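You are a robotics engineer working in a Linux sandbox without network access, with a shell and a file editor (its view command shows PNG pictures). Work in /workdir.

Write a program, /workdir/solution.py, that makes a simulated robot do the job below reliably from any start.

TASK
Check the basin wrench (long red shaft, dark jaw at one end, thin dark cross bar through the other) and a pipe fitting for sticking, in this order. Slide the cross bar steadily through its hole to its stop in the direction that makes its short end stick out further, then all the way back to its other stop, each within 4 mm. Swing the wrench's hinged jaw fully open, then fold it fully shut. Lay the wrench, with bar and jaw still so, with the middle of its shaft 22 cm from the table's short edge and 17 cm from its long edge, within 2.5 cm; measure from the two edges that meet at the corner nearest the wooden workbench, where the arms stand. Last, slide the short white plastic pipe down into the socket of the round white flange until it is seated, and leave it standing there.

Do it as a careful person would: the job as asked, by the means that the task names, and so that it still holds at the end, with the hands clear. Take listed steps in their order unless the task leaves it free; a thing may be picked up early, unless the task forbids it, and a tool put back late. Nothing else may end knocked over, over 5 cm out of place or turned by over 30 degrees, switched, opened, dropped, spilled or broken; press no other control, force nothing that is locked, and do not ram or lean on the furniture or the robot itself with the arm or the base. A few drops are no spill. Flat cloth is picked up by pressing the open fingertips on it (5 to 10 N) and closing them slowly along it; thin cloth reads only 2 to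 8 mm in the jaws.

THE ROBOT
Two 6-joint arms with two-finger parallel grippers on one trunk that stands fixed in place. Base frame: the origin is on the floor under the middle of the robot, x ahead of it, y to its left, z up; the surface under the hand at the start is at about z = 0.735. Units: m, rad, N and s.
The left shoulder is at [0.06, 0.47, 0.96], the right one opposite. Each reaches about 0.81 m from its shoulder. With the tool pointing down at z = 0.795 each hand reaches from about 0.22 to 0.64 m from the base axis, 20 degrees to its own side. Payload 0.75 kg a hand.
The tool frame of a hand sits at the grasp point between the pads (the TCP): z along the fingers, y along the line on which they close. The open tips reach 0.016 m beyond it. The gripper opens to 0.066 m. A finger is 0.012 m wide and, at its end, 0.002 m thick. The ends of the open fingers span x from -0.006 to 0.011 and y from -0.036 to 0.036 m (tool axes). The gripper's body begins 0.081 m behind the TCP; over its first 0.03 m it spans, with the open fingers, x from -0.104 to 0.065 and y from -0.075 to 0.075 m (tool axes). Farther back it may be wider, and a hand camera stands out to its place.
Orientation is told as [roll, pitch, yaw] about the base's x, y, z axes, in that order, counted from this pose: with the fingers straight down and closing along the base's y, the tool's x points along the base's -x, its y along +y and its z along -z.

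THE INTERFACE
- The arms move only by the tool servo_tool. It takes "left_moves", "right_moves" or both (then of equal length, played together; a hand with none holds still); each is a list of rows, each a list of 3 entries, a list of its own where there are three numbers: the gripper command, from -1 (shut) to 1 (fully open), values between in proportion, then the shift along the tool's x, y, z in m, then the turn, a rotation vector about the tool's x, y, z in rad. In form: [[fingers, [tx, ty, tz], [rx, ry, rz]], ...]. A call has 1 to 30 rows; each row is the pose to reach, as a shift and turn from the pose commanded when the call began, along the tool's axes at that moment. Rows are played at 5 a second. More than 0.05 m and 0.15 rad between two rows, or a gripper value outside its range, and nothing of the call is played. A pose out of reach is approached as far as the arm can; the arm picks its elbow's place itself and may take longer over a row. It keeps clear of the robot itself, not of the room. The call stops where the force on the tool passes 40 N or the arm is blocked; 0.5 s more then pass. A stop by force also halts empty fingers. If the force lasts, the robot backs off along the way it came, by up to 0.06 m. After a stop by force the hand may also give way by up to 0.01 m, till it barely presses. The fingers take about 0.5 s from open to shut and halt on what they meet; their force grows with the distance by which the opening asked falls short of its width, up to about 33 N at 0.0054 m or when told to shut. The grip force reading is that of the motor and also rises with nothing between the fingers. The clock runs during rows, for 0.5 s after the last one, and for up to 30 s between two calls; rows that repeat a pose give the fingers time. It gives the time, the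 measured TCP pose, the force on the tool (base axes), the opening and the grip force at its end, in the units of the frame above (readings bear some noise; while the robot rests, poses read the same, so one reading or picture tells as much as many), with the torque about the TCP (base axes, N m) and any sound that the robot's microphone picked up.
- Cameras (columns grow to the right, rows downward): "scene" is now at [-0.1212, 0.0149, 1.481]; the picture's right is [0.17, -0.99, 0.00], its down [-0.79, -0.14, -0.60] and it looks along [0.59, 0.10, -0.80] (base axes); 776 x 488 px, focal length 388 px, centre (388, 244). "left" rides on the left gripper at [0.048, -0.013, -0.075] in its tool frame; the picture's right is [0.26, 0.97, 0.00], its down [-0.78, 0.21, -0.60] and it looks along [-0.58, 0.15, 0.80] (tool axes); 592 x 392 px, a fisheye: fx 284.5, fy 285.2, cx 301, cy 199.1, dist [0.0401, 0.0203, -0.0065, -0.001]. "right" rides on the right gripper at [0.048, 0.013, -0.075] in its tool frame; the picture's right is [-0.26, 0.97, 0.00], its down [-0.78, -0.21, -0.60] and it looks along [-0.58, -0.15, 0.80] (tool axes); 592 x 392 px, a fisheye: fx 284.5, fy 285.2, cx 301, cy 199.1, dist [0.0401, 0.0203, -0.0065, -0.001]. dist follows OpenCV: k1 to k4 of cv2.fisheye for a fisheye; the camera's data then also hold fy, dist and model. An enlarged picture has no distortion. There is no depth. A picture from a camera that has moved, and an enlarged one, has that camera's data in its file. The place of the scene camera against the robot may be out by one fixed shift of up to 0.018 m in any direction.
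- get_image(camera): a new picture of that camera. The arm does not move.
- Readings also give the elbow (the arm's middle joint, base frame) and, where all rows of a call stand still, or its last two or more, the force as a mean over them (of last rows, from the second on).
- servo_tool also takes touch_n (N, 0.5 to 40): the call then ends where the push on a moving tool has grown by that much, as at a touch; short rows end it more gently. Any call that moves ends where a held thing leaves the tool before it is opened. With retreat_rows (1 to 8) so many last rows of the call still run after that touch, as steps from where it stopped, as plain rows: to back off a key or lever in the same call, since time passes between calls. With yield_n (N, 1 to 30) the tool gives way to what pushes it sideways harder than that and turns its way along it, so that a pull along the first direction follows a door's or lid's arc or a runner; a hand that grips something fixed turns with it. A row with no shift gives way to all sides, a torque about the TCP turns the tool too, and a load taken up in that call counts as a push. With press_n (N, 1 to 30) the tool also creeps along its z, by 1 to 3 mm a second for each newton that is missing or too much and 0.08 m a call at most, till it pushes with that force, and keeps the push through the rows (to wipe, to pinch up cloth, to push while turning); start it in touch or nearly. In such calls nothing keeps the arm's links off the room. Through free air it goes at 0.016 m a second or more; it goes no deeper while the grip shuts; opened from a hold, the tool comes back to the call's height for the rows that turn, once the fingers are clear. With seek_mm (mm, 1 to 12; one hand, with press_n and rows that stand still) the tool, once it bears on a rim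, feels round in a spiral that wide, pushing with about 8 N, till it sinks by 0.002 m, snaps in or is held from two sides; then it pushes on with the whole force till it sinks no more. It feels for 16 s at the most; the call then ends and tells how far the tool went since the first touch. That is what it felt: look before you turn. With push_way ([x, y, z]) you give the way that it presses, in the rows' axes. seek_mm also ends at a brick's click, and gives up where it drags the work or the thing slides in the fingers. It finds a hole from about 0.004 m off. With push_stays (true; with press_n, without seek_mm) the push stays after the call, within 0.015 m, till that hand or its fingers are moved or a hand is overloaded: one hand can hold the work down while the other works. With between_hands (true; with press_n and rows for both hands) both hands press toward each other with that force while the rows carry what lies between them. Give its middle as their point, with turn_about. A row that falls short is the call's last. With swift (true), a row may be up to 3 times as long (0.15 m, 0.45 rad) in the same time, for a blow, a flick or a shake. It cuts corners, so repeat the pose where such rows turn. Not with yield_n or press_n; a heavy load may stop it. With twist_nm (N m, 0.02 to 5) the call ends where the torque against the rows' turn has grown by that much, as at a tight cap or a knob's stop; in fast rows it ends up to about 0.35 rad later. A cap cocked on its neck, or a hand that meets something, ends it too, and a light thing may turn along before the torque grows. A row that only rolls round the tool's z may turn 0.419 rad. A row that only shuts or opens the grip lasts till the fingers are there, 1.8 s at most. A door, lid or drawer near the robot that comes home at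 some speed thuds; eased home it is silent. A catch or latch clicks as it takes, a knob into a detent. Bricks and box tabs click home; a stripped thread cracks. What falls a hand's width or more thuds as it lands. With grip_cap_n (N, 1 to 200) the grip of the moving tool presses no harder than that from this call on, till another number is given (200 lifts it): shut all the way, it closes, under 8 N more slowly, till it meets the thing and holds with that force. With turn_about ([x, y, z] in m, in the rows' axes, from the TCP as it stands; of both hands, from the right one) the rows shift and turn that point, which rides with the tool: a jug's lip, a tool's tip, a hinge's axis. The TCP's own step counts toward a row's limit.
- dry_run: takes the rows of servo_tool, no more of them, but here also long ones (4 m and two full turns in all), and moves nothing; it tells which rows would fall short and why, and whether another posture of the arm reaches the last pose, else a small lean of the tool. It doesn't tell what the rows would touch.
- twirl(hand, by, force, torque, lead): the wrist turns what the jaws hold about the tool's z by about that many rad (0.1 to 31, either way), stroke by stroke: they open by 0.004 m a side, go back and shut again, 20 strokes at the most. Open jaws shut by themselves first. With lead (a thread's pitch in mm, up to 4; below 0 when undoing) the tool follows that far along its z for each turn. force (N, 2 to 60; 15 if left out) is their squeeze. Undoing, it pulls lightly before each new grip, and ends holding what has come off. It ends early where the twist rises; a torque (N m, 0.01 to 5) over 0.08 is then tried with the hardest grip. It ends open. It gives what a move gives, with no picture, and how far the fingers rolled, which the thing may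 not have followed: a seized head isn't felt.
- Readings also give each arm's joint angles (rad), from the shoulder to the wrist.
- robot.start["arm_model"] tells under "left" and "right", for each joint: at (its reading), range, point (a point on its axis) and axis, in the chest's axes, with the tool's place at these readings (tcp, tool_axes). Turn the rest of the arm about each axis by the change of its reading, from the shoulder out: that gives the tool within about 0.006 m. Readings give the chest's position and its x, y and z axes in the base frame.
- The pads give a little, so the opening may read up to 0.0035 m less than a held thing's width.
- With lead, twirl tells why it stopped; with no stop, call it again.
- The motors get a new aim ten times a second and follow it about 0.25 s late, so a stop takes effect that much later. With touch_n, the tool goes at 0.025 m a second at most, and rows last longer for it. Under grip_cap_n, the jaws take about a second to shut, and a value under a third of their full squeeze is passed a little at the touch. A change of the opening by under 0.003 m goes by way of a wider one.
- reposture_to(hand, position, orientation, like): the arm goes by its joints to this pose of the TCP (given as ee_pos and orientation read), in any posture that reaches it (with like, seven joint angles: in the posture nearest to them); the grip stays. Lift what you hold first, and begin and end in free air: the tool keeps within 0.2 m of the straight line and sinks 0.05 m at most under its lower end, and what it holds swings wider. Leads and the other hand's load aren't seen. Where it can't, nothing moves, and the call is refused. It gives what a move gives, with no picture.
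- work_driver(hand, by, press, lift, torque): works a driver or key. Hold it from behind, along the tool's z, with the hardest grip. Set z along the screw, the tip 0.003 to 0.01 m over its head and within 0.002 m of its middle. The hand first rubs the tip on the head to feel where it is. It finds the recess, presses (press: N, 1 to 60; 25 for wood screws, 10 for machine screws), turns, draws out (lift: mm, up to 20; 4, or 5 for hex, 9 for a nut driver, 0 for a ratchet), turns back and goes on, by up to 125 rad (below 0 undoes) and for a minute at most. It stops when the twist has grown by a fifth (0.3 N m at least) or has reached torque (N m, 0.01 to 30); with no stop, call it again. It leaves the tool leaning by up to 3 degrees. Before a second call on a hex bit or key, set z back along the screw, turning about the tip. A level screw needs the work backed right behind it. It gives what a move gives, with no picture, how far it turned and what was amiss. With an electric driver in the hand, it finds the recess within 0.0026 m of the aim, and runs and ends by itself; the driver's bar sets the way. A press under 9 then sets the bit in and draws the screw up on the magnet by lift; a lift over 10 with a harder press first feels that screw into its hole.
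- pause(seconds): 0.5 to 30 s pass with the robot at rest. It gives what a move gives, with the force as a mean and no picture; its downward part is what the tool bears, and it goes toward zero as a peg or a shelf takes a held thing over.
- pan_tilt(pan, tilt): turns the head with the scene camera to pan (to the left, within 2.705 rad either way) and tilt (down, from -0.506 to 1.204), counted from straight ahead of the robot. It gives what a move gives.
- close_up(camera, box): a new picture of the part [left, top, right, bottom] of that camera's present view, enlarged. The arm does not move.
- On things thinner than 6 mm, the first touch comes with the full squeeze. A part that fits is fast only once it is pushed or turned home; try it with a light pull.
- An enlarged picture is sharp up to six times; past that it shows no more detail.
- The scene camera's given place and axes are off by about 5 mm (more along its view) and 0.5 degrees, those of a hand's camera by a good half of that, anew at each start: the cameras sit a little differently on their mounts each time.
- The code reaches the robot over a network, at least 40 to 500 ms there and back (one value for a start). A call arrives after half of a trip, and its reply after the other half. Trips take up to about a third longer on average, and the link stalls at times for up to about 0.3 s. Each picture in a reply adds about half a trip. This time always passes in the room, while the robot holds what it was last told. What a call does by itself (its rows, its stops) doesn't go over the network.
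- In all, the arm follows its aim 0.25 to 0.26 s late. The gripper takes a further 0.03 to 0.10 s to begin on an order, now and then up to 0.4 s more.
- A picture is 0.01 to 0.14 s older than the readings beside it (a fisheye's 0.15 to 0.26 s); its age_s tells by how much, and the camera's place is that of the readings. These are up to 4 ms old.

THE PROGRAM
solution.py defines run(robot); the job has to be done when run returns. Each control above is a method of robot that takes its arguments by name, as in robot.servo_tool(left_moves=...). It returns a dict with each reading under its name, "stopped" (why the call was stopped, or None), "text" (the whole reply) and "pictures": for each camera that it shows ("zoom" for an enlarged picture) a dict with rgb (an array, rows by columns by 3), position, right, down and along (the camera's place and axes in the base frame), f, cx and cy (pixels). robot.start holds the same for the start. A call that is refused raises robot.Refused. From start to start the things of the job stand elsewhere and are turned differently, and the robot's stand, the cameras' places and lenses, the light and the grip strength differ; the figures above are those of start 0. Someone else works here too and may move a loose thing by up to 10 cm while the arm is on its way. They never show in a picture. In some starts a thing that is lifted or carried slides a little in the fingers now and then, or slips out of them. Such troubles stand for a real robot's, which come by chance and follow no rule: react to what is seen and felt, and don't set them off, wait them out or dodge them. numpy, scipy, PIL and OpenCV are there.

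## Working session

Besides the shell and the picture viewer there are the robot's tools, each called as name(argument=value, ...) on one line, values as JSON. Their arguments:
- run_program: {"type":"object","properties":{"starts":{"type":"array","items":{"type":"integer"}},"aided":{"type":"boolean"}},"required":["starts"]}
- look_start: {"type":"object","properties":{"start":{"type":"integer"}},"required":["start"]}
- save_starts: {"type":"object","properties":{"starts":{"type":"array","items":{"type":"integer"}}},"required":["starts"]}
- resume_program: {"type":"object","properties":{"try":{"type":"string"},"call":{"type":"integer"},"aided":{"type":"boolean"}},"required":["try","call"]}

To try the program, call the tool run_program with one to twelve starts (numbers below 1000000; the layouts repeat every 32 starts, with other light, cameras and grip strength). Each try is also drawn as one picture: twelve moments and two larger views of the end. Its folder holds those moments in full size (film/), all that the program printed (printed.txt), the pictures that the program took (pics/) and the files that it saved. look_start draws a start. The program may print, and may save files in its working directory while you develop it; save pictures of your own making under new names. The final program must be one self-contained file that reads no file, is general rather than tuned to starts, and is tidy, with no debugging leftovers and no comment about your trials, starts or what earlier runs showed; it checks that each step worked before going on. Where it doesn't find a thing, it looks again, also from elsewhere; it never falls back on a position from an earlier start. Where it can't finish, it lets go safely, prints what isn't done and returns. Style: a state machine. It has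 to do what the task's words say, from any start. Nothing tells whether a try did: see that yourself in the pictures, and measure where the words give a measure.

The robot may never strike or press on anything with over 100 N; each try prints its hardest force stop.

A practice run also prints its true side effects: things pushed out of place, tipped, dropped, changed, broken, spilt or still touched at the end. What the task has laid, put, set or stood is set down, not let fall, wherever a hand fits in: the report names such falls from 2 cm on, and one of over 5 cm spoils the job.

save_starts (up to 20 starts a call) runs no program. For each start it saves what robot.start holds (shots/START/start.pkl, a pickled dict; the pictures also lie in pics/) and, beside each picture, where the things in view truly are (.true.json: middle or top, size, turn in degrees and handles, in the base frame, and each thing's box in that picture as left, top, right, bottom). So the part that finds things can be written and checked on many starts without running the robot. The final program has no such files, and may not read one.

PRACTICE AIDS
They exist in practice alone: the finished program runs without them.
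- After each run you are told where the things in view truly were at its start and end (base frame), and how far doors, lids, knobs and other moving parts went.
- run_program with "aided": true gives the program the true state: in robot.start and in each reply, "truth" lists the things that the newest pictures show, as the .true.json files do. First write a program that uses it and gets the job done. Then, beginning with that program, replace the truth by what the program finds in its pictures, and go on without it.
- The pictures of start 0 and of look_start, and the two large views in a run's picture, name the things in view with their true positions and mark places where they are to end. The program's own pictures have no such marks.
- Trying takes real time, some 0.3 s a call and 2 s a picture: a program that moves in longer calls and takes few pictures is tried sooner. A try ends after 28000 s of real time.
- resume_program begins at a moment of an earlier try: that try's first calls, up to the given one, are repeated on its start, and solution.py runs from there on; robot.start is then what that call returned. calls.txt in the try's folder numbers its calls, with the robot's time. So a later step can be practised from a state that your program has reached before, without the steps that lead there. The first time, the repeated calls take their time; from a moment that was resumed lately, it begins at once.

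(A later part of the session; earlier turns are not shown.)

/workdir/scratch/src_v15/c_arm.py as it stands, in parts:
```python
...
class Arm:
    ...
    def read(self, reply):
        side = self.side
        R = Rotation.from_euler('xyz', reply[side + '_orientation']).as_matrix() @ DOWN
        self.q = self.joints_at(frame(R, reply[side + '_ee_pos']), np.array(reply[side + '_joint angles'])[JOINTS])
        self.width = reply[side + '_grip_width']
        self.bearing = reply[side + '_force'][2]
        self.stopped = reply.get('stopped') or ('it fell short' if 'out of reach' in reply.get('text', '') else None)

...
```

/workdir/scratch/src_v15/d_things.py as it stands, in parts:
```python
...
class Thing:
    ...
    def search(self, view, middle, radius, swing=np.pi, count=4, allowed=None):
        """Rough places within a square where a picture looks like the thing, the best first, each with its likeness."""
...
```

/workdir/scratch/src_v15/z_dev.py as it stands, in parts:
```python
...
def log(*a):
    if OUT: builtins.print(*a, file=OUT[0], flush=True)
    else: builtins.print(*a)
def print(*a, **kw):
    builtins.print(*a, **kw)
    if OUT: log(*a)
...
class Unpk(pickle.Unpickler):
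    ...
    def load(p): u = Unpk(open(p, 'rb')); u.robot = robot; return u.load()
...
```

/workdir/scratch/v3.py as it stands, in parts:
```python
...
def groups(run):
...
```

```bash
cd /workdir && cat src/f_plan.py
```

```text
# ---------------------------------------------------------------- choosing grips and places

HOVER, LOW_LIFT, HIGH_LIFT, BOSS_LIFT = 0.055, 0.018, 0.046, 0.064
TIP_FLOOR = TABLE + 0.0025
ENTRY_TILT = 0.25
HAND_DISCS = np.array([(x, y, -0.081) for x in np.linspace(-0.094, 0.055, 5) for y in np.linspace(-0.065, 0.065, 5)])

Grip = collections.namedtuple('Grip', 'point closing opening width floor leans rolls')
Plan = collections.namedtuple('Plan', 'cost arm thing part grip hold')
NO_PLAN = Plan(np.inf, *[None] * 5)

BAR_GRIPS = [Grip((-0.1206, -0.0225, -0.001), 0.1, 0.030, 0.0089, TIP_FLOOR + 0.001, (0, -0.15, 0.15), (0, -0.12, 0.12))]
JAW_GRIPS = [Grip((-0.001, -0.028, 0), 0, 0.044, 0.026, TIP_FLOOR + 0.001, (0, -0.2, 0.2, -0.4, 0.4), (0, -0.15, 0.15))]
SHAFT_GRIPS = [Grip((x, 0, 0), np.pi / 2, 0.030, 0.016, TIP_FLOOR - 0.0005, (0, -0.25, 0.25, -0.45, 0.45), (0,))
               for x in (0, -0.008, 0.008)]
BOSS_GRIPS = [Grip((0, 0, 0.022), closing, 0.05, 0.031, TABLE + 0.011, (0, -0.3, 0.3, -0.55, 0.55), (0,))
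              for closing in np.arange(0, 3.1, np.pi / 6)]
PIPE_GRIP = Grip((0, 0, 0), np.pi / 2, 0.042, 0.0195, TIP_FLOOR - 0.0005, (0, -0.25, 0.25, -0.5, 0.5), (0, -0.15, 0.15))
CRAMPED_PIPE_GRIPS = [PIPE_GRIP._replace(point=(x, y, 0), opening=0.032, leans=(0, -0.3, 0.3), rolls=(-0.3, 0.3))
                      for y in (0, -0.006, 0.006) for x in (0, -0.03, 0.03)]
SEATING_GRIPS = [PIPE_GRIP._replace(point=(x, 0, 0), leans=(-0.4, -0.55, -0.7)) for x in (-0.018, 0.018)]
CARRYING_GRIPS = {Wrench: SHAFT_GRIPS, Flange: BOSS_GRIPS, Pipe: [PIPE_GRIP] + CRAMPED_PIPE_GRIPS}


def pinch(point, closing, lean, roll, grip):
    """The tool's pose with the point between the fingers and their lowest corner at the grip's floor."""
    R = turn(Z * (closing - np.pi / 2)) @ turn(X * roll) @ turn(Y * lean) @ DOWN
    lowest = min(R[2] @ [x, y * grip.opening / 2, 0] for x in (-0.005, 0.005) for y in (-1, 1))
    depth = (point[2] + lowest - grip.floor) / -R[2, 2]
    return frame(R, point - R @ [0.004, 0, TIP - depth])


def pinches(part, grip):
    """The ways to take a grip of a part that lies at this pose, each with a cost for its slant."""
    point = apply(part, grip.point)
    for flip, lean, roll in itertools.product((0, np.pi), grip.leans, grip.rolls):
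        yield 0.6 * abs(lean) + 2.5 * abs(roll), pinch(point, yaw_of(part) + grip.closing + flip, lean, roll, grip)


def hand_discs(T, opening):
    """The room that the open fingers and the hand's body take."""
    fingers = [(0.003, side * (opening / 2 + out), z, radius) for side in (-1, 1)
               for out, z, radius in ((0.001, TIP, 0.005), (0.003, TIP - 0.008, 0.007), (0.006, TIP - 0.02, 0.01), (0.014, -0.04, 0.018))]
    discs = np.vstack([fingers, np.c_[HAND_DISCS, np.full(len(HAND_DISCS), 0.012)]])
    return np.c_[apply(T, discs[:, :3]), discs[:, 3]]


def raised(T, height):
    return shifted(T, Z * height)


def bar_stroke(x, T, slide):
    return between(T, shifted(T, turn(Z * x[3]) @ Y * (x[4] - slide)), 0.0018)


def jaw_stroke(x, T, angle):
    pivot = apply(flat_frame(*x[:4]), JAW_PIVOT)
    return [swung(T, pivot, Z * a) for a in np.linspace(0, angle - x[5], int(abs(angle - x[5]) / 0.05) + 2)[1:]]


def effort(start, x):
    return 2 * norm((x - start)[:2]) + 0.2 * abs(x[3] - start[3])


def stand_gap(discs):
    return (discs[:, 0] - discs[:, 3]).min() - STAND_FRONT


def route(thing, target, n):
    """A thing's places on its way to a target. The way bows out where it would pass close by the robot's stand."""
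    s = np.linspace(0, 1, n + 1)[1:]
    way = thing.x + np.outer(s, target - thing.x)
    if min(thing.x[0], target[0]) - thing.size < STAND_FRONT + 0.03:
        way[:, 0] += np.clip([0.03 - stand_gap(thing.discs(x)) for x in way], 0, 0.15 * np.minimum(s, 1 - s))
    return way


def carried(thing, target, T, step, angle):
    """The tool's poses that take a thing along its route, from a grip at T."""
    n = int(max(norm((target - thing.x)[:2]) / step, abs(target[3] - thing.x[3]) / angle)) + 1
    return [flat_frame(*x[:4]) @ inv(thing.pose) @ T for x in route(thing, target, n)]


def upright(place, azimuth):
    """The pose of the pipe with its +x end down at a place."""
    R = turn(Z * azimuth)
    return frame(np.array([-Z, R @ Y, R @ X]).T, place + Z * PIPE_LENGTH / 2)


def end_down(hold):
    """A hold on the pipe, in that frame of the pipe whose +x end the fingers point to; that end goes into the socket."""
    return hold if hold[0, 2] > 0 else flat_frame(0, 0, 0, np.pi) @ hold


def heading(T):
    """The level way in which the fingers point."""
    return unit(T[:3, 2] * [1, 1, 0])


def past_socket(T):
    """The tool's pose, from the one T with the pipe seated, at which its camera sees the whole socket in front of the pipe."""
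    return shifted(T, heading(T) * 0.022 + Z * 0.045)


def cheapest(options, rough, *finer, most=250):
    """The option with the least sum of costs, and that sum. The finer costs are reckoned only while an option may still win."""
    best, least = None, np.inf
    for cost, option in sorted(((rough(option), option) for option in options), key=first_of)[:most]:
        for more in finer:
            if cost < least - 0.05:
                cost += more(option)
            else:
                break
        else:
            if cost < least:
                best, least = option, cost
    return least, best


class Planner:
    """Weighs arms, grips and places. A cost under 1 is easy; over 2, something is in the way or hard to reach."""

    def __init__(self, bench, arms):
        self.bench, self.arms = bench, arms
        self.tried, self.blocked = [], []

    def grudge(self, arm, T):
        return sum(other is arm and norm(gap(T, F) * [10, 10, 10, 1, 1, 1]) < 0.2 for other, F in self.tried) * 0.6

    def plan(self, thing, x, body, grips, motion, more=None):
        """The best arm and grip for a motion, which gives the tool's poses that follow the pose of the grip.
        A further cost may be given as a function of the arm and that pose."""
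        part = thing.poses(x)[body]

        def reach(option):
            arm, _, _, T = option
            poses = motion(T)
            return arm.cost([raised(T, HOVER), T] + poses + [raised(poses[-1], HOVER)]) + self.grudge(arm, T)

        def room(option):
            _, grip, _, T = option
            return self.bench.crowding(np.vstack([hand_discs(P, grip.opening) for P in [T] + motion(T)]), thing, leeway=0.003)

        def rest(option):
            return more(option[0], option[3]) if more else 0.0

        options = [(arm, grip, slant + 0.03 * k, T) for k, grip in enumerate(grips) for slant, T in pinches(part, grip) for arm in self.arms]
        cost, option = cheapest(options, lambda option: option[2], reach, room, rest)
        if option is None:
            return NO_PLAN
        arm, grip, _, T = option
        return Plan(cost, arm, thing, body, grip, inv(part) @ T)

    def sliding(self, x, slide):
        wrench = self.bench.wrench
        plan = self.plan(wrench, x, 1, BAR_GRIPS, lambda T: bar_stroke(x, T, slide)[-1:])
        swept = wrench.discs(np.r_[x[:4], slide, x[5]], top=False)[len(wrench.room[0]):-len(wrench.room[2])]
        return plan._replace(cost=plan.cost + 0.5 * self.bench.crowding(swept, wrench) + self.jostling(x, [x[ANGLE]]))

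    def swinging(self, x, angle):
        plan = self.plan(self.bench.wrench, x, 2, JAW_GRIPS, lambda T: jaw_stroke(x, T, angle)[::-6][::-1])
        return plan._replace(cost=plan.cost + self.jostling(x, np.linspace(0, angle, 4)))

    def jostling(self, x, angles):
        """Grows as the jaw, at these angles, nears the clutter. The wrench shifts a little while it is worked on."""
        wrench = self.bench.wrench
        discs = np.vstack([wrench.discs(np.r_[x[:ANGLE], angle], top=False)[-len(wrench.room[2]):] for angle in angles])
        return 0.5 * nearness(self.bench.clutter_gap(discs) - 0.01)

    def lifting(self, x):
        def hindrance(arm, T):
            return 2.5 * (self.bench.on_flange(x) or not arm.can_carry([T, raised(T, LOW_LIFT)], Wrench.weight))

        return self.plan(self.bench.wrench, x, 0, SHAFT_GRIPS[:1], lambda T: [T], hindrance)

    def passages(self, thing, target):
        """The costs and heights for taking a thing past all that lies on its way to a place, the best first. At no height it is drawn.
        The long wrench passes higher over the flange's boss, for an end may dip in the fingers."""
        way = np.vstack([thing.discs(x, top=False) for x in route(thing, target, 11)])
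        stand = nearness((stand_gap(way) - 0.004) / 2)
        high = BOSS_LIFT if thing is self.bench.wrench and disc_gap(way, self.bench.flange.discs()[1:]) < 0.004 else HIGH_LIFT
        return sorted((extra + self.bench.crowding(way + [0, 0, lift - 0.008, 0], thing) + self.blocked.count((thing, lift)), lift)
                      for lift, extra in ((LOW_LIFT, 0.2 * stand), (high, 0.6 + stand + self.bench.overhang(thing.discs())), (0, 1.0)))

    def passage(self, thing, target, passages, arm, T):
        """The best of these passages that an arm has the strength for, from a grip at T."""
        way = [T] + carried(thing, target, T, 0.05, 0.3)
        return next((cost, lift) for cost, lift in passages if not lift or arm.can_carry([T] + [raised(P, lift) for P in way], thing.weight))

    def carrying(self, thing, target):
        """The plan for carrying a thing; its cost leaves out that of the best passage."""
        passages = self.passages(thing, target)
        return self.plan(thing, thing.x, 0, CARRYING_GRIPS[type(thing)], lambda T: carried(thing, target, T, 0.15, 0.8),
                         lambda arm, T: self.passage(thing, target, passages, arm, T)[0] - passages[0][0])

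    def seat(self, arm, hold):
        """The cost and the tool's pose for seating the pipe, with the tool at this pose in the pipe's frame."""
        bench, seat = self.bench, self.bench.flange.x[:3] + Z * PLATE_TOP

        def reach(T):
            tilted = raised(swung(T, seat, np.cross(Z, heading(T)) * ENTRY_TILT), BOSS_TOP)
            return arm.cost([past_socket(T), tilted, T, T @ frame(p=-Z * HOVER)])

        poses = [upright(seat, a) @ end_down(hold) for a in np.arange(-np.pi, np.pi, 0.17)]
        return cheapest(poses, lambda T: abs(wrap(np.arctan2(T[1, 2], T[0, 2]) - arm.azimuth(T[:3, 3]))) * 0.2,
                        lambda T: 2 * nearness((apply(T, HAND_BODY)[:, 2].min() - TABLE - 0.008) / 4),
                        reach, lambda T: bench.crowding(hand_discs(T, 0.03), bench.pipe), most=24)

    def seating_cost(self):
        """A function that gives the plan for seating the pipe from a place."""
        pipe, known = self.bench.pipe, {}

        def seating(x):
            def afterwards(arm, T):
                hold = inv(flat_frame(*x[:4])) @ T
                key = arm.side, *np.round((end_down(hold)[:3, 2:]).ravel(), 3)
                if key not in known:
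                    known[key] = self.seat(arm, hold)[0]
                return known[key]

            plan = self.plan(pipe, x, 0, SEATING_GRIPS, lambda T: [T], afterwards)
            return plan._replace(cost=plan.cost + self.bench.overhang(pipe.discs(x)))

        return seating

    def places(self, thing, middle, radius, step, swing, turn_step=0.2):
        s = np.arange(-(radius // step), radius // step + 1) * step
        turns = np.arange(-(swing // turn_step), swing // turn_step + 1) * turn_step
        return [np.r_[middle[:2] + (dx, dy), thing.x[2], thing.x[3] + a, thing.x[4:]]
                for dx, dy, a in itertools.product(s, s, turns) if np.hypot(dx, dy) <= radius]

    def free_place(self, thing, options, avoid, *finer, but=(), margin=0.006, home=None):
        """The cost and the best of these places to carry a thing to: near its home, or else its present place,
        and clear of all else and of the discs to avoid."""
        bench, home = self.bench, thing.x if home is None else home

        def rough(x):
            discs = thing.discs(x, top=False) + [0, 0, 0, margin]
            return effort(home, x) + bench.exposure(discs) + bench.crowding(discs, thing, *but) + nearness(disc_gap(discs, avoid))

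        return cheapest(options, rough, lambda x: self.passages(thing, x)[0][0], *finer, lambda x: self.carrying(thing, x).cost)

    def berth(self, flange_home):
        """How the wrench is to lie at the goal. Being in the way counts against the pipe's and the flange's present places."""
        bench = self.bench
        wrench, pipe, flange = bench.wrench, bench.pipe, bench.flange

        def rough(x):
            discs = wrench.discs(x, top=False)
            in_way = disc_gap(discs, flange.discs())
            shift = max(0.0, PLATE_RADIUS + 0.008 - (norm(discs[:, :2] - flange_home[:2]) - discs[:, 3]).min())
            return (effort(wrench.x, x) + (norm(x[:2] - bench.goal[:2]) / 0.012) ** 2 + 0.1 * bench.exposure(discs)
                    + nearness(bench.clutter_gap(discs) - 0.006) + min(1.0, nearness(disc_gap(discs, pipe.discs()) - 0.006))
                    + min(nearness(in_way - 0.002), 1 + (shift / 0.032) ** 4))

        def reach(x):
            move, passages = flat_frame(*x[:4]) @ inv(wrench.pose), self.passages(wrench, x)
            ways = [(slant, arm, T) for slant, T in pinches(wrench.pose, SHAFT_GRIPS[0]) for arm in self.arms]
            return cheapest(ways, first_of, lambda way: way[1].cost([way[2], move @ way[2]]),
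                            lambda way: self.passage(wrench, x, passages, *way[1:])[0])[0]

        return cheapest(self.places(wrench, bench.goal, 0.0121, 0.004, 1.3, 0.1), rough, reach)
```

```bash
cd /workdir && cat > scratch/jawstat.py <<'E'
import glob, re, numpy as np
rows=[]
for f in sorted(glob.glob('runs/0[4-9]*/out.txt')):
    L=open(f).read().split('\n')
    cur=None
    for l in L:
        if l.startswith('plan '):
            cur={'f':f,'plan':l} if l.startswith('plan basin wrench 0') else None
        if cur is None: continue
        m=re.search(r'W (-?\d+),(-?\d+),(\d+) y(-?\d+) t(\d+)\?? \| (-?[\d.]+)\?? \| (-?[\d.]+)(\??)',l)
        k=l.split()[0] if l.split() else ''
        if m and k in('held','lifted','carried','set'):
            cur[k]=[float(v) for v in m.groups()[:7]]; cur[k+'?']=m.group(8)
            if k=='lifted': cur['lift']=float(l.split()[1])
            if k=='set' and 'held' in cur: rows.append(cur); cur=None
print(len(rows))
for r in rows:
    h,c,s=r['held'],r['carried'],r['set']
    a=np.radians(h[3]); b=np.radians(s[3])
    jaw=lambda p,a: np.array(p[:2])+np.array([[np.cos(a),-np.sin(a)],[np.sin(a),np.cos(a)]])@[140,-20]
    d=jaw(s,b)-jaw(h,a); m=(a+b)/2
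    r['d']=np.array([d@[np.cos(m),np.sin(m)], d@[-np.sin(m),np.cos(m)]])
for r in sorted(rows,key=lambda r:r['d'][0]):
    h,c,s=r['held'],r['carried'],r['set']
    if c[6]>1.5 or s[6]>1.5 or r['d'][0]<-60: print(r['f'][5:-8], r.get('lift',0), r['d'].round(), 'tilt',r.get('lifted',h)[4],c[4],'z',c[2],'jaw',h[6],c[6],r['carried?'],s[6],'bar',h[5],c[5],s[5])
E
python3 scratch/jawstat.py
```

```text
297
076_start420 0.018 [-98. -43.] tilt 0.0 0.0 z 763.0 jaw 0.0 0.0  0.0 bar 0.0002 0.0002 0.0002
045_start74 0.046 [ -91. -168.] tilt 0.0 0.0 z 791.0 jaw 0.0 -0.0  -0.0 bar 0.0004 0.0005 0.0005
048_start99 0.018 [-90. 105.] tilt 0.0 1.0 z 761.0 jaw 0.0 0.0  0.0 bar -0.0 -0.0 -0.0
067_start420 0.018 [-89.  93.] tilt 1.0 1.0 z 763.0 jaw 0.1 0.1  0.1 bar 0.0006 0.0006 0.0006
046_start88 0.018 [-88. 119.] tilt 1.0 0.0 z 762.0 jaw 0.1 0.1  0.1 bar 0.0 0.0 0.0
046_start133 0.046 [-88. 125.] tilt 2.0 2.0 z 792.0 jaw 0.0 0.0  0.0 bar 0.0 0.0 0.0
048_start101 0.046 [-88. 130.] tilt 0.0 0.0 z 793.0 jaw 0.1 0.0  0.0 bar 0.0 0.0 0.0
082_start461 0.018 [-84. -59.] tilt 0.0 0.0 z 764.0 jaw 0.2 0.2  0.1 bar 0.0007 0.0007 0.0007
088_start512 0.046 [-78.  99.] tilt 1.0 1.0 z 789.0 jaw 0.0 -0.0  0.2 bar 0.0001 0.0001 0.0001
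085_start483 0.018 [-77.  91.] tilt 1.0 1.0 z 759.0 jaw 0.0 0.0  -0.0 bar 0.0006 0.0006 0.0006
058_start259 0.018 [-77.  77.] tilt 0.0 1.0 z 761.0 jaw 0.0 -0.0  -0.0 bar 0.0 0.0 0.0
076_start357 0.018 [-75. -70.] tilt 0.0 1.0 z 761.0 jaw 0.0 0.1  0.1 bar 0.0002 0.0 0.0
046_start79 0.046 [-75.  77.] tilt 1.0 0.0 z 787.0 jaw 0.1 0.1  0.1 bar 0.0001 0.0001 0.0001
084_start472 0.018 [-75.  73.] tilt 0.0 1.0 z 762.0 jaw 0.0 0.0  0.0 bar 0.0006 0.0006 0.0006
072_start451 0.018 [-74.  92.] tilt 0.0 0.0 z 761.0 jaw 0.0 0.0  0.4 bar 0.0006 0.0006 0.0006
054_start207 0.046 [-73.  94.] tilt 1.0 1.0 z 788.0 jaw -0.0 -0.0  0.1 bar -0.0 -0.0 -0.0
072_start450 0.018 [-73. -46.] tilt 6.0 5.0 z 759.0 jaw 0.0 0.1  0.1 bar 0.0005 0.0005 0.0005
067_start426 0.046 [-73.  16.] tilt 1.0 1.0 z 791.0 jaw 0.2 0.2  0.2 bar 0.0083 0.0083 0.0083
085_start481 0.018 [-72. -47.] tilt 0.0 1.0 z 762.0 jaw 0.0 0.0  0.0 bar 0.0006 0.0006 0.0006
055_start229 0.046 [-72. 197.] tilt 1.0 0.0 z 792.0 jaw 0.1 0.0  2.0 bar 0.0002 0.0002 0.0002
087_start499 0.046 [-71. 127.] tilt 1.0 1.0 z 789.0 jaw -0.0 0.0  1.8 bar -0.0 0.0 0.0
085_start482 0.018 [-71. -44.] tilt 5.0 6.0 z 760.0 jaw 0.0 0.2  0.2 bar 0.0003 0.0003 0.0003
045_start92 0.046 [-71.  88.] tilt 0.0 1.0 z 790.0 jaw -0.0 -0.0  1.7 bar 0.0012 0.0012 0.0012
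046_start101 0.046 [-71. 191.] tilt 1.0 1.0 z 793.0 jaw 0.1 0.1  2.3 bar 0.0001 0.0001 0.0002
067_start419 0.018 [-69. 102.] tilt 0.0 0.0 z 762.0 jaw 0.0 0.0  1.3 bar 0.0002 0.0002 0.0002
044_start19 0.018 [-68. -59.] tilt 1.0 1.0 z 762.0 jaw 0.0 0.0  0.0 bar 0.0 0.0 0.0
088_start515 0.018 [-68. 102.] tilt 1.0 0.0 z 761.0 jaw -0.0 -0.0  1.3 bar 0.0005 0.0005 0.0005
085_start484 0.046 [-68. 133.] tilt 0.0 1.0 z 788.0 jaw -0.0 -0.0  1.5 bar 0.0 0.0 0.0
088_start514 0.018 [-67. -49.] tilt 0.0 0.0 z 762.0 jaw 0.0 0.0  0.0 bar 0.0 0.0 0.0
076_start216 0.018 [-67. -69.] tilt 1.0 1.0 z 762.0 jaw 0.0 -0.0  0.0 bar 0.0004 0.0004 0.0004
087_start501 0.018 [-66. -48.] tilt 1.0 1.0 z 760.0 jaw -0.0 -0.0  -0.0 bar 0.0001 0.0001 0.0
088_start516 0.018 [-66. -63.] tilt 0.0 0.0 z 763.0 jaw -0.0 -0.0  -0.0 bar 0.0006 0.0006 0.0006
058_start280 0.018 [-66. -20.] tilt 0.0 1.0 z 762.0 jaw 0.0 0.0  0.0 bar 0.0007 0.0007 0.0007
088_start511 0.018 [-65. -56.] tilt 0.0 1.0 z 762.0 jaw -0.0 -0.0  -0.0 bar 0.0006 0.0006 0.0006
068_start431 0.046 [-65.  66.] tilt 0.0 0.0 z 788.0 jaw 0.0 0.0  0.0 bar 0.0004 0.0004 0.0004
054_start216 0.046 [ -65. -176.] tilt 0.0 0.0 z 788.0 jaw 0.0 0.0  0.0 bar -0.0 0.0 0.0
067_start417 0.018 [-63. -62.] tilt 0.0 0.0 z 763.0 jaw 0.0 0.0  0.0 bar 0.0005 0.0005 0.0005
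058_start258 0.018 [-62. -43.] tilt 3.0 6.0 z 762.0 jaw 0.1 0.1  0.1 bar 0.0 -0.0 0.0
090_start523 0.018 [-62. -52.] tilt 7.0 5.0 z 758.0 jaw 0.0 22.0  3.7 bar 0.001 0.001 0.001
068_start435 0.018 [-62. -67.] tilt 0.0 0.0 z 763.0 jaw -0.0 0.0  0.0 bar 0.001 0.001 0.001
055_start226 0.046 [-61. -41.] tilt 0.0 1.0 z 788.0 jaw 0.0 0.0  0.0 bar 0.0005 0.0005 0.0005
058_start283 0.018 [-61. -50.] tilt 0.0 0.0 z 762.0 jaw 0.0 0.0  0.0 bar -0.0 0.0 0.0
044_start20 0.046 [ -60. -198.] tilt 0.0 0.0 z 788.0 jaw 0.0 0.0  0.0 bar 0.0002 0.0002 0.0002
058_start256 0.046 [-48. 119.] tilt 0.0 1.0 z 790.0 jaw 0.1 0.1  1.8 bar -0.0 0.0 0.0
046_start92 0.046 [-48.  79.] tilt 0.0 1.0 z 792.0 jaw 0.0 -0.0  2.2 bar 0.0002 0.0002 0.0002
068_start435 0.018 [-44. 126.] tilt 0.0 0.0 z 764.0 jaw 0.0 0.0  3.4 bar 0.0015 0.0015 0.0015
046_start156 0.046 [-33. 166.] tilt 0.0 1.0 z 792.0 jaw 0.0 0.0  3.8 bar 0.0007 0.0007 0.0007
057_start241 0.018 [-32. -84.] tilt 3.0 6.0 z 761.0 jaw 0.3 2.5  2.7 bar 0.0011 0.0011 0.0011
090_start523 0.018 [-20. -64.] tilt 7.0 5.0 z 759.0 jaw 0.0 6.5  6.1 bar 0.0012 0.0012 0.0012
054_start220 0.046 [ -8. 164.] tilt 0.0 1.0 z 791.0 jaw 0.0 -0.0  3.5 bar 0.0001 0.0001 0.0001
057_start241 0.018 [ -5. -55.] tilt 1.0 0.0 z 763.0 jaw 0.0 0.0  5.4 bar 0.0003 0.0003 0.0003
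057_start241 0.018 [ 19. -55.] tilt 1.0 0.0 z 761.0 jaw 0.1 0.0  5.1 bar 0.0 -0.0 0.0
048_start156 0.046 [23. 91.] tilt 0.0 0.0 z 789.0 jaw 0.0 0.0  1.8 bar 0.0 0.0 -0.0
090_start523 0 [58. 57.] tilt 0.0 0.0 z 745.0 jaw 5.9 5.7  5.7 bar 0.0017 0.0017 0.0017
```

```bash
cd /workdir && cat > scratch/jawerr.py <<'E'
import glob, re, numpy as np, collections
E=collections.defaultdict(list)
for f in sorted(glob.glob('runs/0[5-9]*/out.txt')):
    st=None; jaw=None; first=True
    for l in open(f):
        m=re.search(r'W (-?\d+),(-?\d+),(\d+) y(-?\d+) t(\d+)\?? \| (-?[\d.]+)\?? \| (-?[\d.]+)(\??)',l)
        if m: jaw=float(m.group(7)); bar=float(m.group(6))*1000
        if l.startswith('=='): st=l.split()[1]; first=True
        p=re.search(r'parts \[(.*?)\].*slide (\S+) jaw (\S+) (\S+) (\S+)',l)
        if p and jaw is not None and jaw<15 and float(p.group(5))>0.55:
            k=st+('' if st!='survey' or first else '_later')
            E[k].append((float(p.group(4))-jaw, float(p.group(3))-jaw, jaw, float(p.group(5)), f[5:-8])); first=False
for k,v in E.items():
    a=np.array([r[:4] for r in v])
    print(k,len(a),'head',np.percentile(a[:,0],[0,1,5,25,50,75,95,99,100]).round(1),'whole',np.percentile(a[:,1],[0,5,50,95,100]).round(1))
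for k in ('survey','check_wrench'):
    print(k); [print('  ',np.round(r[:4],1),r[4]) for r in E[k] if r[2]>2 or abs(r[0])>2]
fin=[]
for f in sorted(glob.glob('runs/0[5-9]*/out.txt')):
    for l in open(f):
        if l.startswith('== check_all'):
            m=re.search(r'\| (-?[\d.]+)\?? \| (-?[\d.]+)(\??)',l)
            if m: fin.append((float(m.group(2)),float(m.group(1))*1000,f[5:-8]))
print(len(fin)); print(sorted(fin)[-14:]); print(sorted(fin,key=lambda r:r[1])[-6:])
E
python3 scratch/jawerr.py; cat src/e_bench.py | sed -n 1,110p
```

```text
set_up 141 head [-2.1 -1.8 -1.3 -0.4  0.1  0.4  1.2 35.9 62.3] whole [-10.3  -6.8  -0.1  27.   55.8]
calibrate 549 head [-2.1 -1.8 -1.5 -0.7 -0.3  0.   0.3  0.5  0.7] whole [-1.7 -0.7  0.3  1.3  1.7]
survey 432 head [-2.2 -1.8 -1.3 -0.6 -0.3  0.   0.4  1.7  2.3] whole [-7.  -0.9  0.2  1.7  4.4]
swing_jaw 365 head [-3.1 -2.7 -2.  -1.5 -1.2 -0.8  0.1  0.6  2.4] whole [-5.6 -3.1 -1.2  0.   3. ]
lay_wrench 252 head [-5.9 -5.2 -3.3 -1.4 -0.8 -0.2  0.6  1.7  2.2] whole [-9.8 -5.5 -1.9  3.3 17. ]
check_wrench 125 head [-3.2 -2.3 -2.  -0.7 -0.5 -0.2  0.3  2.1  4.4] whole [-7.1 -2.5 -0.1  1.5  4.8]
check_all 150 head [-2.3 -1.5 -1.  -0.7 -0.4 -0.2  0.3  1.4  4.7] whole [-3.7 -1.   0.   2.9  4.1]
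slide_bar_back 62 head [-19.3 -15.4  -8.7  -5.1  -2.3   0.    9.3  11.   11.6] whole [-9.3 -8.2 -3.4  8.7 12.4]
slide_bar_out 138 head [-9.9 -7.4 -5.2 -2.2 -0.9 -0.2  4.3 10.8 14.1] whole [-8.4 -6.5 -2.5  0.1 20.7]
survey_later 32 head [-2.3 -2.3 -1.9 -0.5 -0.2  0.   0.3  0.4  0.4] whole [-1.6 -1.2  0.6  1.3  1.5]
survey
   [ 0.  -0.8  3.5  0.9] 054_start220
   [-0.5 -0.5  5.1  0.9] 057_start241
   [-0.5 -0.7  7.4  0.9] 057_start241
   [ 0.  -0.3  2.6  0.9] 057_start241
   [0.  3.8 3.3 0.7] 068_start435
   [ 2.3  3.6 -0.   0.8] 068_start436
   [ 2.2  4.4 -0.   0.8] 068_start436
   [ 2.2  3.7 -0.   0.8] 068_start436
   [-2.2 -1.3 -0.   0.9] 076_start124
   [-0.8  0.1  3.4  0.9] 085_start484
   [-0.2 -0.2  6.   0.9] 090_start523
   [-0.3 -0.3  3.7  0.9] 090_start523
check_wrench
   [-0.2 -0.9  3.5  0.9] 054_start220
   [-0.2 -7.1  3.5  0.7] 054_start220
   [-0.3 -0.4  5.1  0.9] 057_start241
   [-0.6 -1.9  5.1  0.8] 057_start241
   [-0.7 -1.2  5.1  0.8] 057_start241
   [-0.5 -0.7  7.4  0.9] 057_start241
   [-0.2 -0.5  7.4  0.7] 057_start241
   [-0.4 -0.4  2.6  0.9] 057_start241
   [-2.2 -1.6  0.   0.8] 058_start261
   [ 4.4 -1.5  0.   0.8] 065_start261
   [ 2.5 -3.7 -0.   0.8] 065_start357
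   [0.3 2.8 3.3 0.8] 068_start435
   [-2.3 -2.  -0.   1. ] 072_start444
   [-3.2 -1.6 -0.   0.8] 088_start517
   [-2.  -2.5  6.   0.8] 090_start523
   [-2.2 -2.8  3.7  0.8] 090_start523
152
[(0.8, 0.5, '055_start224'), (0.9, 0.0, '072_start448'), (1.1, 0.2, '067_start416'), (1.2, 0.0, '058_start278'), (1.3, 0.2, '067_start419'), (1.3, 0.5, '088_start515'), (1.4, 0.2, '087_start508'), (1.5, 0.0, '085_start484'), (1.7, 0.0, '058_start256'), (1.7, 0.0, '087_start499'), (2.0, 0.2, '055_start229'), (2.6, 1.1, '057_start241'), (3.3, 1.5, '068_start435'), (3.7, 1.0, '090_start523')]
[(0.1, 1.7, '055_start227'), (0.2, 1.8, '068_start429'), (0.1, 1.9, '067_start418'), (-0.0, 1.9, '087_start502'), (0.0, 2.1, '083_start461'), (0.1, 2.3, '065_start310')]
# ---------------------------------------------------------------- the table as the scene camera sees it

GOAL_FROM_EDGES = np.array([0.22, 0.17])
MAP_MIDDLE, MAP_CELLS, MAP_CELL = np.array([0.45, 0.0]), 330, 0.002
LOW_CLUTTER = 0.025
STRAY = 0.11
NO_DISCS = np.zeros((0, 4))


def signed_distance(mask):
    mask = mask.astype(np.uint8)
    return (cv2.distanceTransform(1 - mask, cv2.DIST_L2, 5) - cv2.distanceTransform(mask, cv2.DIST_L2, 5)) * MAP_CELL


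def large(mask, area):
    """Those patches of a map that are larger than this."""
    _, patches, stats, _ = cv2.connectedComponentsWithStats(mask)
    return (stats[:, cv2.CC_STAT_AREA] * MAP_CELL ** 2 > area)[patches] & (patches > 0)


class Bench:
    """The table, the job's things on it, and a map of all else that lies there."""

    def __init__(self, robot):
        self.robot = robot
        self.table, self.wrench, self.pipe, self.flange = Table(), Wrench(), Pipe(), Flange()
        self.things = [self.wrench, self.flange, self.pipe]
        self.whole = self.middles = self.goal = None
        self.low = self.tall = self.eaves = np.inf
        self.lift = 0.0
        self.told = []

    def look(self, middle=None, half=0.0):
        size = self.robot.start['pictures']['scene']['rgb'].shape[1::-1]
        box = [0, 0, *size]
        if middle is not None:
            uv = self.whole.project(np.c_[middle[:2] + TABLE_CORNERS * half, np.full(4, TABLE)])
            box = np.r_[np.clip(uv.min(0), 0, np.subtract(size, 60)), np.clip(uv.max(0), 60, size)].round().astype(int).tolist()
        view = View(self.robot.close_up(camera='scene', box=box)['pictures']['zoom'])
        view.pose = shifted(view.told, Z * self.lift)
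        view.blind = view.hit(view.pixels(), STAND_TOP)[..., 0] < STAND_FRONT + 0.005
        return view

    def lifted(self, views, lift):
        """Corrects the camera's height, in these views and in all later ones."""
        self.lift = lift
        for view in views:
            view.pose = shifted(view.told, Z * lift)
        return views

    def tiles(self):
        return [self.look(middle, (0.25, 0.3)) for middle in self.middles]

    def find_table(self, pan):
        def before_robot(places, yaws):
            return places[..., 0] - TABLE_HALF[0] * abs(np.cos(yaws)) - TABLE_HALF[1] * abs(np.sin(yaws)) > -0.1

        self.robot.pan_tilt(pan=pan, tilt=0.85)
        self.lift = 0.0
        self.middles = [turn(Z * pan) @ [0.43, y, 0] for y in (0, -0.3, 0.3)]
        self.whole = self.look()
        found = self.table.sightings([self.whole], np.array([0.6, 0]), 0.8, allowed=before_robot)
        if not found or found[0][1].support() < 0.4:
            raise Trouble('the table is not found')
        self.table.x = found[0][1].x

    def find_goal(self, tiles):
        """Corrects the camera's height by the wrench's length, then measures off the goal from the corner nearest the robot.
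        A jaw that seems a little open is more likely a wrong length."""
        wrench, table = self.wrench, self.table
        view = self.look(wrench.x, wrench.size + 0.01)
        pixel, trials = view.project(wrench.x[:3]), []
        for lift in np.arange(-10, 11) * 0.004:
            for _, fit in wrench.sightings(self.lifted([view], lift), view.hit(pixel, wrench.x[2]), 0.015, 0.03, count=2)[:1]:
                fit = wrench.refined([view], fit)
                trials.append((fit.support() - 0.6 * min(abs(fit.x[ANGLE]), 0.25), lift, fit.x))
        score, lift, x = max(trials, key=first_of, default=(0, None, None))
        if score < wrench.least_support - 0.15:
            raise Trouble('the wrench is unclear')
        spread = np.r_[0.01, 0.01, 0.005, wrench.spread[3:5], 0.005]
        fit = Fit(self.lifted([view], lift), wrench.bodies, wrench.poses, x, spread, (0.002, 0.001))
        wrench.x = np.r_[fit.x[:2], x[2], fit.x[3:]]
        table.x = table.fit(self.lifted([self.whole] + tiles, lift + x[2] - fit.x[2]), table.x).x
        corner = min(TABLE_CORNERS, key=lambda c: norm(apply(table.pose, [*c * TABLE_HALF, 0])[:2]))
        self.goal = apply(table.pose, [*corner * (TABLE_HALF - GOAL_FROM_EDGES), 0])
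        log('table', table.x.round(4), round(float(fit.support()), 2), 'lift', round(self.lift, 4), 'goal', self.goal.round(4))  # dev

    def on_table(self, places, yaws):
        return self.table.inside(places) > 0

    def on_flange(self, x):
        """Whether the wrench would rest on the flange's plate at this place."""
        return norm(self.wrench.discs(x)[:, :2] - self.flange.x[:2]).min() < PLATE_RADIUS

    def confirm(self, thing):
        """Tells whether a close picture shows the thing at its last known place."""
        return thing.placed and thing.track([self.look(thing.x, thing.size + 0.01)])

    def find(self, thing, views, middles, radius, margin=0.0):
        """Searches pictures for a thing, and takes the best place. The scene camera is not believed against a hand's.
        Away from its last place, the thing must score more by the margin."""
        found = [(score * thing.clearness(view, fit), fit, view) for view, middle in zip(views, middles)
                 for score, fit in thing.sightings([view], middle, radius, allowed=self.on_table)]
        log('   find', thing.name, [(round(float(s), 2), round(float(f.support()), 2), f.x[:2].round(3).tolist()) for s, f, _ in sorted(found, key=first_of, reverse=True)[:5]])  # dev
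        for score, fit, view in sorted(found, key=first_of, reverse=True):
            believed = view.joints is not None or not thing.refuted(fit.x)
            away = not thing.placed or norm((fit.x - thing.x)[:2]) > 0.02
            if believed and score > thing.least_score + margin * away:
                thing.adopt([view], fit)
                thing.placed = True
```

```bash
cd /workdir && cat >> scratch/jawstat.py <<'E'
print('---- set-down')
out=[]
for r in rows:
    h,c,s=r['held'],r['carried'],r['set']
    if not r.get('lift'): continue
    b=np.radians(s[3]); d=np.array(s[:2])-c[:2]
    out.append((s[6]-c[6], d@[np.cos(b),np.sin(b)], d@[-np.sin(b),np.cos(b)], s[3]-c[3], s[0],s[1],s[3], c[4], r['lift'], r['f'][5:-8], r['plan'][20:]))
for o in sorted(out,reverse=True)[:26]: print(np.round(o[:9],2).tolist(),*o[9:])
a=np.array([o[:9] for o in out])
for lo,hi in((-9,-2),(-2,-1),(-1,0),(0,1),(1,2),(2,9)):
    m=(a[:,1]>=lo)&(a[:,1]<hi); print('along',lo,hi,m.sum(),(a[m,0]>1).sum())
for lo,hi in((-9,-2),(-2,-1),(-1,0),(0,1),(1,2),(2,9)):
    m=(a[:,2]>=lo)&(a[:,2]<hi); print('across',lo,hi,m.sum(),(a[m,0]>1).sum())
print('tilts',np.unique(a[:,7],return_counts=True))
for r in rows:
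    if r['carried'][4]>2: print(r['f'][5:-8], r.get('lift'), r.get('lifted',[0]*5)[4], r['carried'][2:5], r['plan'][20:])
E
python3 scratch/jawstat.py | sed -n '/----/,$p'
```

```text
---- set-down
[5.4, 2.88, -2.78, 0.0, 417.0, 44.0, 44.0, 0.0, 0.02] 057_start241 0.49 left [49. 46. 79.  0. 55. 93.]
[5.1, -2.11, 0.74, -1.0, 411.0, 47.0, 46.0, 0.0, 0.02] 057_start241 0.5 left [ 53.  46.  79.   0.  55. 100.]
[3.8, 1.22, -0.71, 0.0, 413.0, 341.0, 75.0, 1.0, 0.05] 046_start156 0.0 left [  12.   34.  103.   -0.   42. -160.]
[3.5, 0.26, -0.97, 0.0, 413.0, 340.0, 75.0, 1.0, 0.05] 054_start220 0.07 left [ 14.  34. 105.   0.  41.  22.]
[3.4, 4.12, 1.03, 0.0, 413.0, 41.0, 121.0, 0.0, 0.02] 068_start435 0.21 left [ 41.  42.  88.  19.  50. -98.]
[2.2, -0.26, -2.22, 0.0, 422.0, 339.0, 70.0, 1.0, 0.05] 046_start92 0.01 left [  2.  31. 110.   0.  39.   4.]
[2.2, 0.1, -0.99, 0.0, 327.0, -211.0, 84.0, 1.0, 0.05] 046_start101 0.41 right [38. 50. 72.  6. 71. 21.]
[2.0, -0.85, -1.13, -1.0, 327.0, -214.0, 82.0, 0.0, 0.05] 055_start229 1.83 right [39. 42. 88.  0. 50. 25.]
[1.8, -0.96, -0.29, 0.0, 413.0, 337.0, 73.0, 0.0, 0.05] 048_start156 0.0 left [ 12.  25. 123.   0.  32.  17.]
[1.8, -4.0, 0.99, 0.0, 421.0, 38.0, 118.0, 1.0, 0.05] 087_start499 0.15 left [  38.   42.   88.   18.   52. -103.]
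[1.7, 0.39, -1.36, 0.0, 415.0, 41.0, 119.0, 1.0, 0.05] 058_start256 0.21 left [ 41.  42.  88.  19.  49. -95.]
[1.7, -1.57, -1.6, 0.0, 419.0, 337.0, 71.0, 1.0, 0.05] 045_start92 0.0 left [  1.  34. 105.   0.  41.   5.]
[1.5, -4.72, -1.64, 1.0, 385.0, 75.0, 124.0, 1.0, 0.05] 085_start484 0.17 left [ 47.  36. 101.  -0.  43. -74.]
[1.4, -0.66, -1.25, 0.0, 414.0, 336.0, 73.0, 1.0, 0.05] 087_start508 0.0 left [  8.  35. 102.   0.  43.  31.]
[1.3, -0.37, -0.93, 0.0, 405.0, 38.0, 112.0, 0.0, 0.02] 088_start515 0.54 left [40. 41. 93. 20. 46. 86.]
[1.3, -1.28, -0.6, 0.0, 403.0, 41.0, 110.0, 0.0, 0.02] 067_start419 0.32 left [ 42.  41.  92.  19.  47. -93.]
[1.2, -2.21, -2.26, 0.0, 418.0, 40.0, 116.0, 0.0, 0.05] 058_start278 0.17 left [  44.   38.   98.   20.   46. -103.]
[1.1, -3.6, 1.75, 0.0, 416.0, 38.0, 116.0, 1.0, 0.05] 067_start416 0.48 left [42. 43. 88. 19. 51. 79.]
[0.9, -2.67, -0.92, 1.0, 416.0, 39.0, 116.0, 1.0, 0.05] 072_start448 0.19 left [41. 42. 89. 19. 51. 76.]
[0.8, 0.0, 0.0, 0.0, 406.0, 47.0, 118.0, 1.0, 0.02] 085_start451 1.75 left [ 57.  43.  85.  -0.  51. -63.]
[0.8, -2.23, -0.14, 0.0, 418.0, 38.0, 113.0, 1.0, 0.05] 055_start224 0.15 left [47. 48. 77. 17. 56. 82.]
[0.6, 0.36, 0.93, 0.0, 408.0, 37.0, 111.0, 1.0, 0.02] 076_start227 0.23 left [52. 42. 89. 19. 45. 98.]
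[0.6, -4.89, -1.03, 0.0, 420.0, 38.0, 115.0, 1.0, 0.05] 065_start246 0.19 left [43. 38. 98. 20. 46. 74.]
[0.4, -1.91, 0.58, 1.0, 405.0, 37.0, 107.0, 0.0, 0.02] 072_start451 0.25 left [41. 41. 91. 20. 46. 87.]
[0.2, -1.41, -0.1, -1.0, 415.0, 44.0, 41.0, 6.0, 0.02] 057_start241 0.56 left [ 48.  46.  80.  -0.  54. -78.]
[0.2, -4.01, -1.38, 0.0, 418.0, 36.0, 116.0, 1.0, 0.05] 088_start512 0.15 left [  40.   38.   95.   19.   48. -105.]
along -9 -2 28 5
along -2 -1 32 2
along -1 0 59 5
along 0 1 65 3
along 1 2 40 1
along 2 9 31 2
across -9 -2 53 3
across -2 -1 54 5
across -1 0 58 6
across 0 1 52 2
across 1 2 26 2
across 2 9 12 0
tilts (array([ 0.,  1.,  2.,  3.,  4.,  5.,  6.,  8.,  9., 10., 13., 17.]), array([126, 105,   5,   2,   1,   4,   4,   1,   2,   3,   1,   1]))
045_start69 0.046 3.0 [792.0, 22.0, 3.0] 0.0 right [44. 44. 83.  0. 53. 46.]
045_start69 0.046 0.0 [789.0, 10.0, 9.0] 0.0 right [ 46.  31. 111.   0.  38.  25.]
045_start78 0.046 1.0 [788.0, 11.0, 10.0] 0.27 left [ 55.  43.  87. -17.  54. -69.]
046_start101 0.046 0.0 [791.0, 15.0, 10.0] 0.0 right [55. 37. 98.  0. 45. 52.]
057_start241 0.018 3.0 [761.0, 42.0, 6.0] 0.56 left [ 48.  46.  80.  -0.  54. -78.]
058_start258 0.018 3.0 [762.0, 63.0, 6.0] 0.03 left [ 46.  37.  98.   0.  45. 110.]
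065_start214 0.046 0.0 [789.0, 114.0, 9.0] 0.21 left [51. 43. 86. 19. 50. 84.]
065_start310 0.046 0.0 [788.0, 113.0, 10.0] 0.15 left [49. 41. 92. 19. 48. 80.]
066_start310 0.064 1.0 [806.0, 113.0, 17.0] 0.15 left [49. 41. 92. 19. 48. 80.]
067_start424 0.018 6.0 [759.0, 53.0, 5.0] 0.98 left [ 43.  48.  77.  17.  56. -98.]
072_start446 0.046 0.0 [792.0, 55.0, 8.0] 0.0 left [56. 47. 78.  0. 55. 99.]
072_start450 0.018 6.0 [759.0, 61.0, 5.0] 0.03 left [ 44.  36. 100.   0.  44. 105.]
076_start310 0.064 0.0 [804.0, 113.0, 3.0] 0.16 left [43. 38. 98. 20. 47. 74.]
084_start470 0.064 0.0 [806.0, 115.0, 13.0] 0.16 left [  44.   37.   99.   20.   46. -104.]
085_start482 0.018 5.0 [760.0, 62.0, 6.0] 0.03 left [ 45.  36. 100.   0.  44. 107.]
087_start502 0.064 0.0 [804.0, 114.0, 4.0] 0.17 left [43. 38. 98. 20. 46. 74.]
088_start519 0.018 7.0 [760.0, 58.0, 6.0] 0.58 left [ 48.  45.  82.  18.  53. -96.]
090_start523 0.018 7.0 [759.0, 55.0, 5.0] 1.37 left [ 44.  40.  91.  19.  49. -99.]
090_start523 0.018 7.0 [758.0, 57.0, 5.0] 0.48 left [ 40.  45.  81.  18.  50. -82.]
```

```bash
cd /workdir && cat > scratch/tiltend.py <<'E'
import pickle, glob, numpy as np, os
for r in '057_start241 058_start258 065_start214 065_start310 066_start310 067_start424 072_start446 072_start450 084_start470 085_start482 087_start502 088_start519 090_start523'.split():
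    f='runs/%s/log.pkl'%r
    if not os.path.exists(f): print(r,'none'); continue
    K=pickle.load(open(f,'rb')); last=None
    for k in K:
        t=k['truth']
        if k['kind']=='move' and 'basin wrench' in t and t['basin wrench']['tilt']>2:
            s=(t['basin wrench']['tilt'], t['basin wrench']['centre'][2], 'jaw',t['wrench jaw']['centre'][2], t['wrench jaw']['now'],'bar',t['wrench cross bar']['centre'][2], k['width'])
            if s!=last: print(r,s)
            last=s
E
python3 scratch/tiltend.py; for r in 090_start523 088_start519 085_start482 072_start450 067_start424 088_start511 088_start514 085_start481 088_start516; do echo $r $(grep -o "w=0.01[5-7][0-9]* g=[0-9.]*" runs/$r/trace.txt | sed -n '2,4p'); done
```

```text
057_start241 (3, 0.746, 'jaw', 0.745, -0.0, 'bar', 0.744, 0.0087)
057_start241 (3, 0.746, 'jaw', 0.745, -0.0, 'bar', 0.746, 0.0089)
057_start241 (3, 0.762, 'jaw', 0.754, 0.3, 'bar', 0.768, 0.0167)
057_start241 (7, 0.762, 'jaw', 0.745, 0.3, 'bar', 0.775, 0.0167)
057_start241 (6, 0.761, 'jaw', 0.745, 2.5, 'bar', 0.774, 0.0167)
058_start258 (3, 0.762, 'jaw', 0.753, 0.1, 'bar', 0.769, 0.0168)
058_start258 (5, 0.763, 'jaw', 0.751, 0.1, 'bar', 0.772, 0.0168)
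058_start258 (6, 0.762, 'jaw', 0.748, 0.1, 'bar', 0.772, 0.0168)
065_start214 (3, 0.746, 'jaw', 0.745, -0.0, 'bar', 0.746, 0.0089)
065_start214 (8, 0.79, 'jaw', 0.81, -0.0, 'bar', 0.77, 0.0168)
065_start214 (9, 0.789, 'jaw', 0.811, -0.0, 'bar', 0.768, 0.0168)
065_start310 (8, 0.79, 'jaw', 0.81, 0.0, 'bar', 0.77, 0.0169)
065_start310 (10, 0.788, 'jaw', 0.811, -0.0, 'bar', 0.765, 0.0169)
065_start310 (7, 0.75, 'jaw', 0.748, 0.0, 'bar', 0.747, 0.0415)
066_start310 (16, 0.807, 'jaw', 0.846, -0.0, 'bar', 0.771, 0.0169)
066_start310 (17, 0.806, 'jaw', 0.847, -0.0, 'bar', 0.768, 0.0168)
067_start424 (3, 0.746, 'jaw', 0.745, 0.9, 'bar', 0.746, 0.0094)
067_start424 (6, 0.762, 'jaw', 0.747, 0.0, 'bar', 0.773, 0.017)
067_start424 (6, 0.761, 'jaw', 0.745, 0.1, 'bar', 0.775, 0.0169)
067_start424 (5, 0.759, 'jaw', 0.745, 0.2, 'bar', 0.771, 0.0169)
072_start446 (3, 0.746, 'jaw', 0.745, 0.2, 'bar', 0.746, 0.0091)
072_start446 (7, 0.789, 'jaw', 0.806, -0.0, 'bar', 0.771, 0.0169)
072_start446 (8, 0.792, 'jaw', 0.812, -0.0, 'bar', 0.772, 0.0169)
072_start446 (3, 0.751, 'jaw', 0.758, -0.0, 'bar', 0.744, 0.0169)
072_start450 (4, 0.746, 'jaw', 0.746, 0.0, 'bar', 0.745, 0.009)
072_start450 (6, 0.761, 'jaw', 0.745, 0.0, 'bar', 0.775, 0.0167)
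072_start450 (7, 0.762, 'jaw', 0.745, 0.0, 'bar', 0.775, 0.0167)
072_start450 (5, 0.759, 'jaw', 0.745, 0.1, 'bar', 0.769, 0.0167)
084_start470 (3, 0.746, 'jaw', 0.745, 0.0, 'bar', 0.746, 0.0091)
084_start470 (13, 0.807, 'jaw', 0.839, -0.0, 'bar', 0.776, 0.0166)
084_start470 (13, 0.806, 'jaw', 0.838, -0.0, 'bar', 0.776, 0.0165)
085_start482 (5, 0.763, 'jaw', 0.749, 0.0, 'bar', 0.773, 0.017)
085_start482 (6, 0.762, 'jaw', 0.745, 0.2, 'bar', 0.775, 0.0168)
085_start482 (6, 0.76, 'jaw', 0.745, 0.2, 'bar', 0.771, 0.0168)
087_start502 (3, 0.746, 'jaw', 0.745, -0.0, 'bar', 0.744, 0.0089)
087_start502 (3, 0.746, 'jaw', 0.745, -0.0, 'bar', 0.746, 0.009)
087_start502 (4, 0.81, 'jaw', 0.819, -0.0, 'bar', 0.8, 0.0167)
087_start502 (4, 0.804, 'jaw', 0.813, 0.0, 'bar', 0.795, 0.0167)
088_start519 (3, 0.746, 'jaw', 0.745, -0.0, 'bar', 0.746, 0.0091)
088_start519 (7, 0.762, 'jaw', 0.745, 0.0, 'bar', 0.776, 0.0167)
088_start519 (7, 0.763, 'jaw', 0.745, 0.5, 'bar', 0.777, 0.0167)
088_start519 (6, 0.76, 'jaw', 0.745, 0.0, 'bar', 0.772, 0.0167)
090_start523 (7, 0.762, 'jaw', 0.745, 0.0, 'bar', 0.776, 0.0168)
090_start523 (7, 0.762, 'jaw', 0.745, -0.0, 'bar', 0.777, 0.0168)
090_start523 (5, 0.759, 'jaw', 0.745, 6.5, 'bar', 0.771, 0.0168)
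090_start523 (7, 0.763, 'jaw', 0.745, 0.0, 'bar', 0.778, 0.0166)
090_start523 (6, 0.761, 'jaw', 0.745, -0.0, 'bar', 0.775, 0.0166)
090_start523 (5, 0.758, 'jaw', 0.745, 22.0, 'bar', 0.768, 0.0166)
090_start523 w=0.0166 g=23.3 w=0.0166 g=22.9 w=0.0166 g=22.8
088_start519 w=0.0167 g=30.0 w=0.0167 g=30.1 w=0.0167 g=30.2
085_start482 w=0.0169 g=33.5 w=0.0169 g=32.7 w=0.0169 g=33.1
072_start450 w=0.0169 g=25.1 w=0.0169 g=24.5 w=0.0169 g=24.9
067_start424 w=0.017 g=20.7 w=0.0169 g=20.7 w=0.0169 g=21.5
088_start511 w=0.0165 g=33.1 w=0.0165 g=33.0 w=0.0165 g=32.6
088_start514 w=0.0166 g=32.2 w=0.0166 g=33.1 w=0.0166 g=33.0
085_start481 w=0.017 g=23.2 w=0.017 g=23.1 w=0.017 g=23.4
088_start516 w=0.0166 g=32.8 w=0.0166 g=33.0 w=0.0166 g=33.5
```

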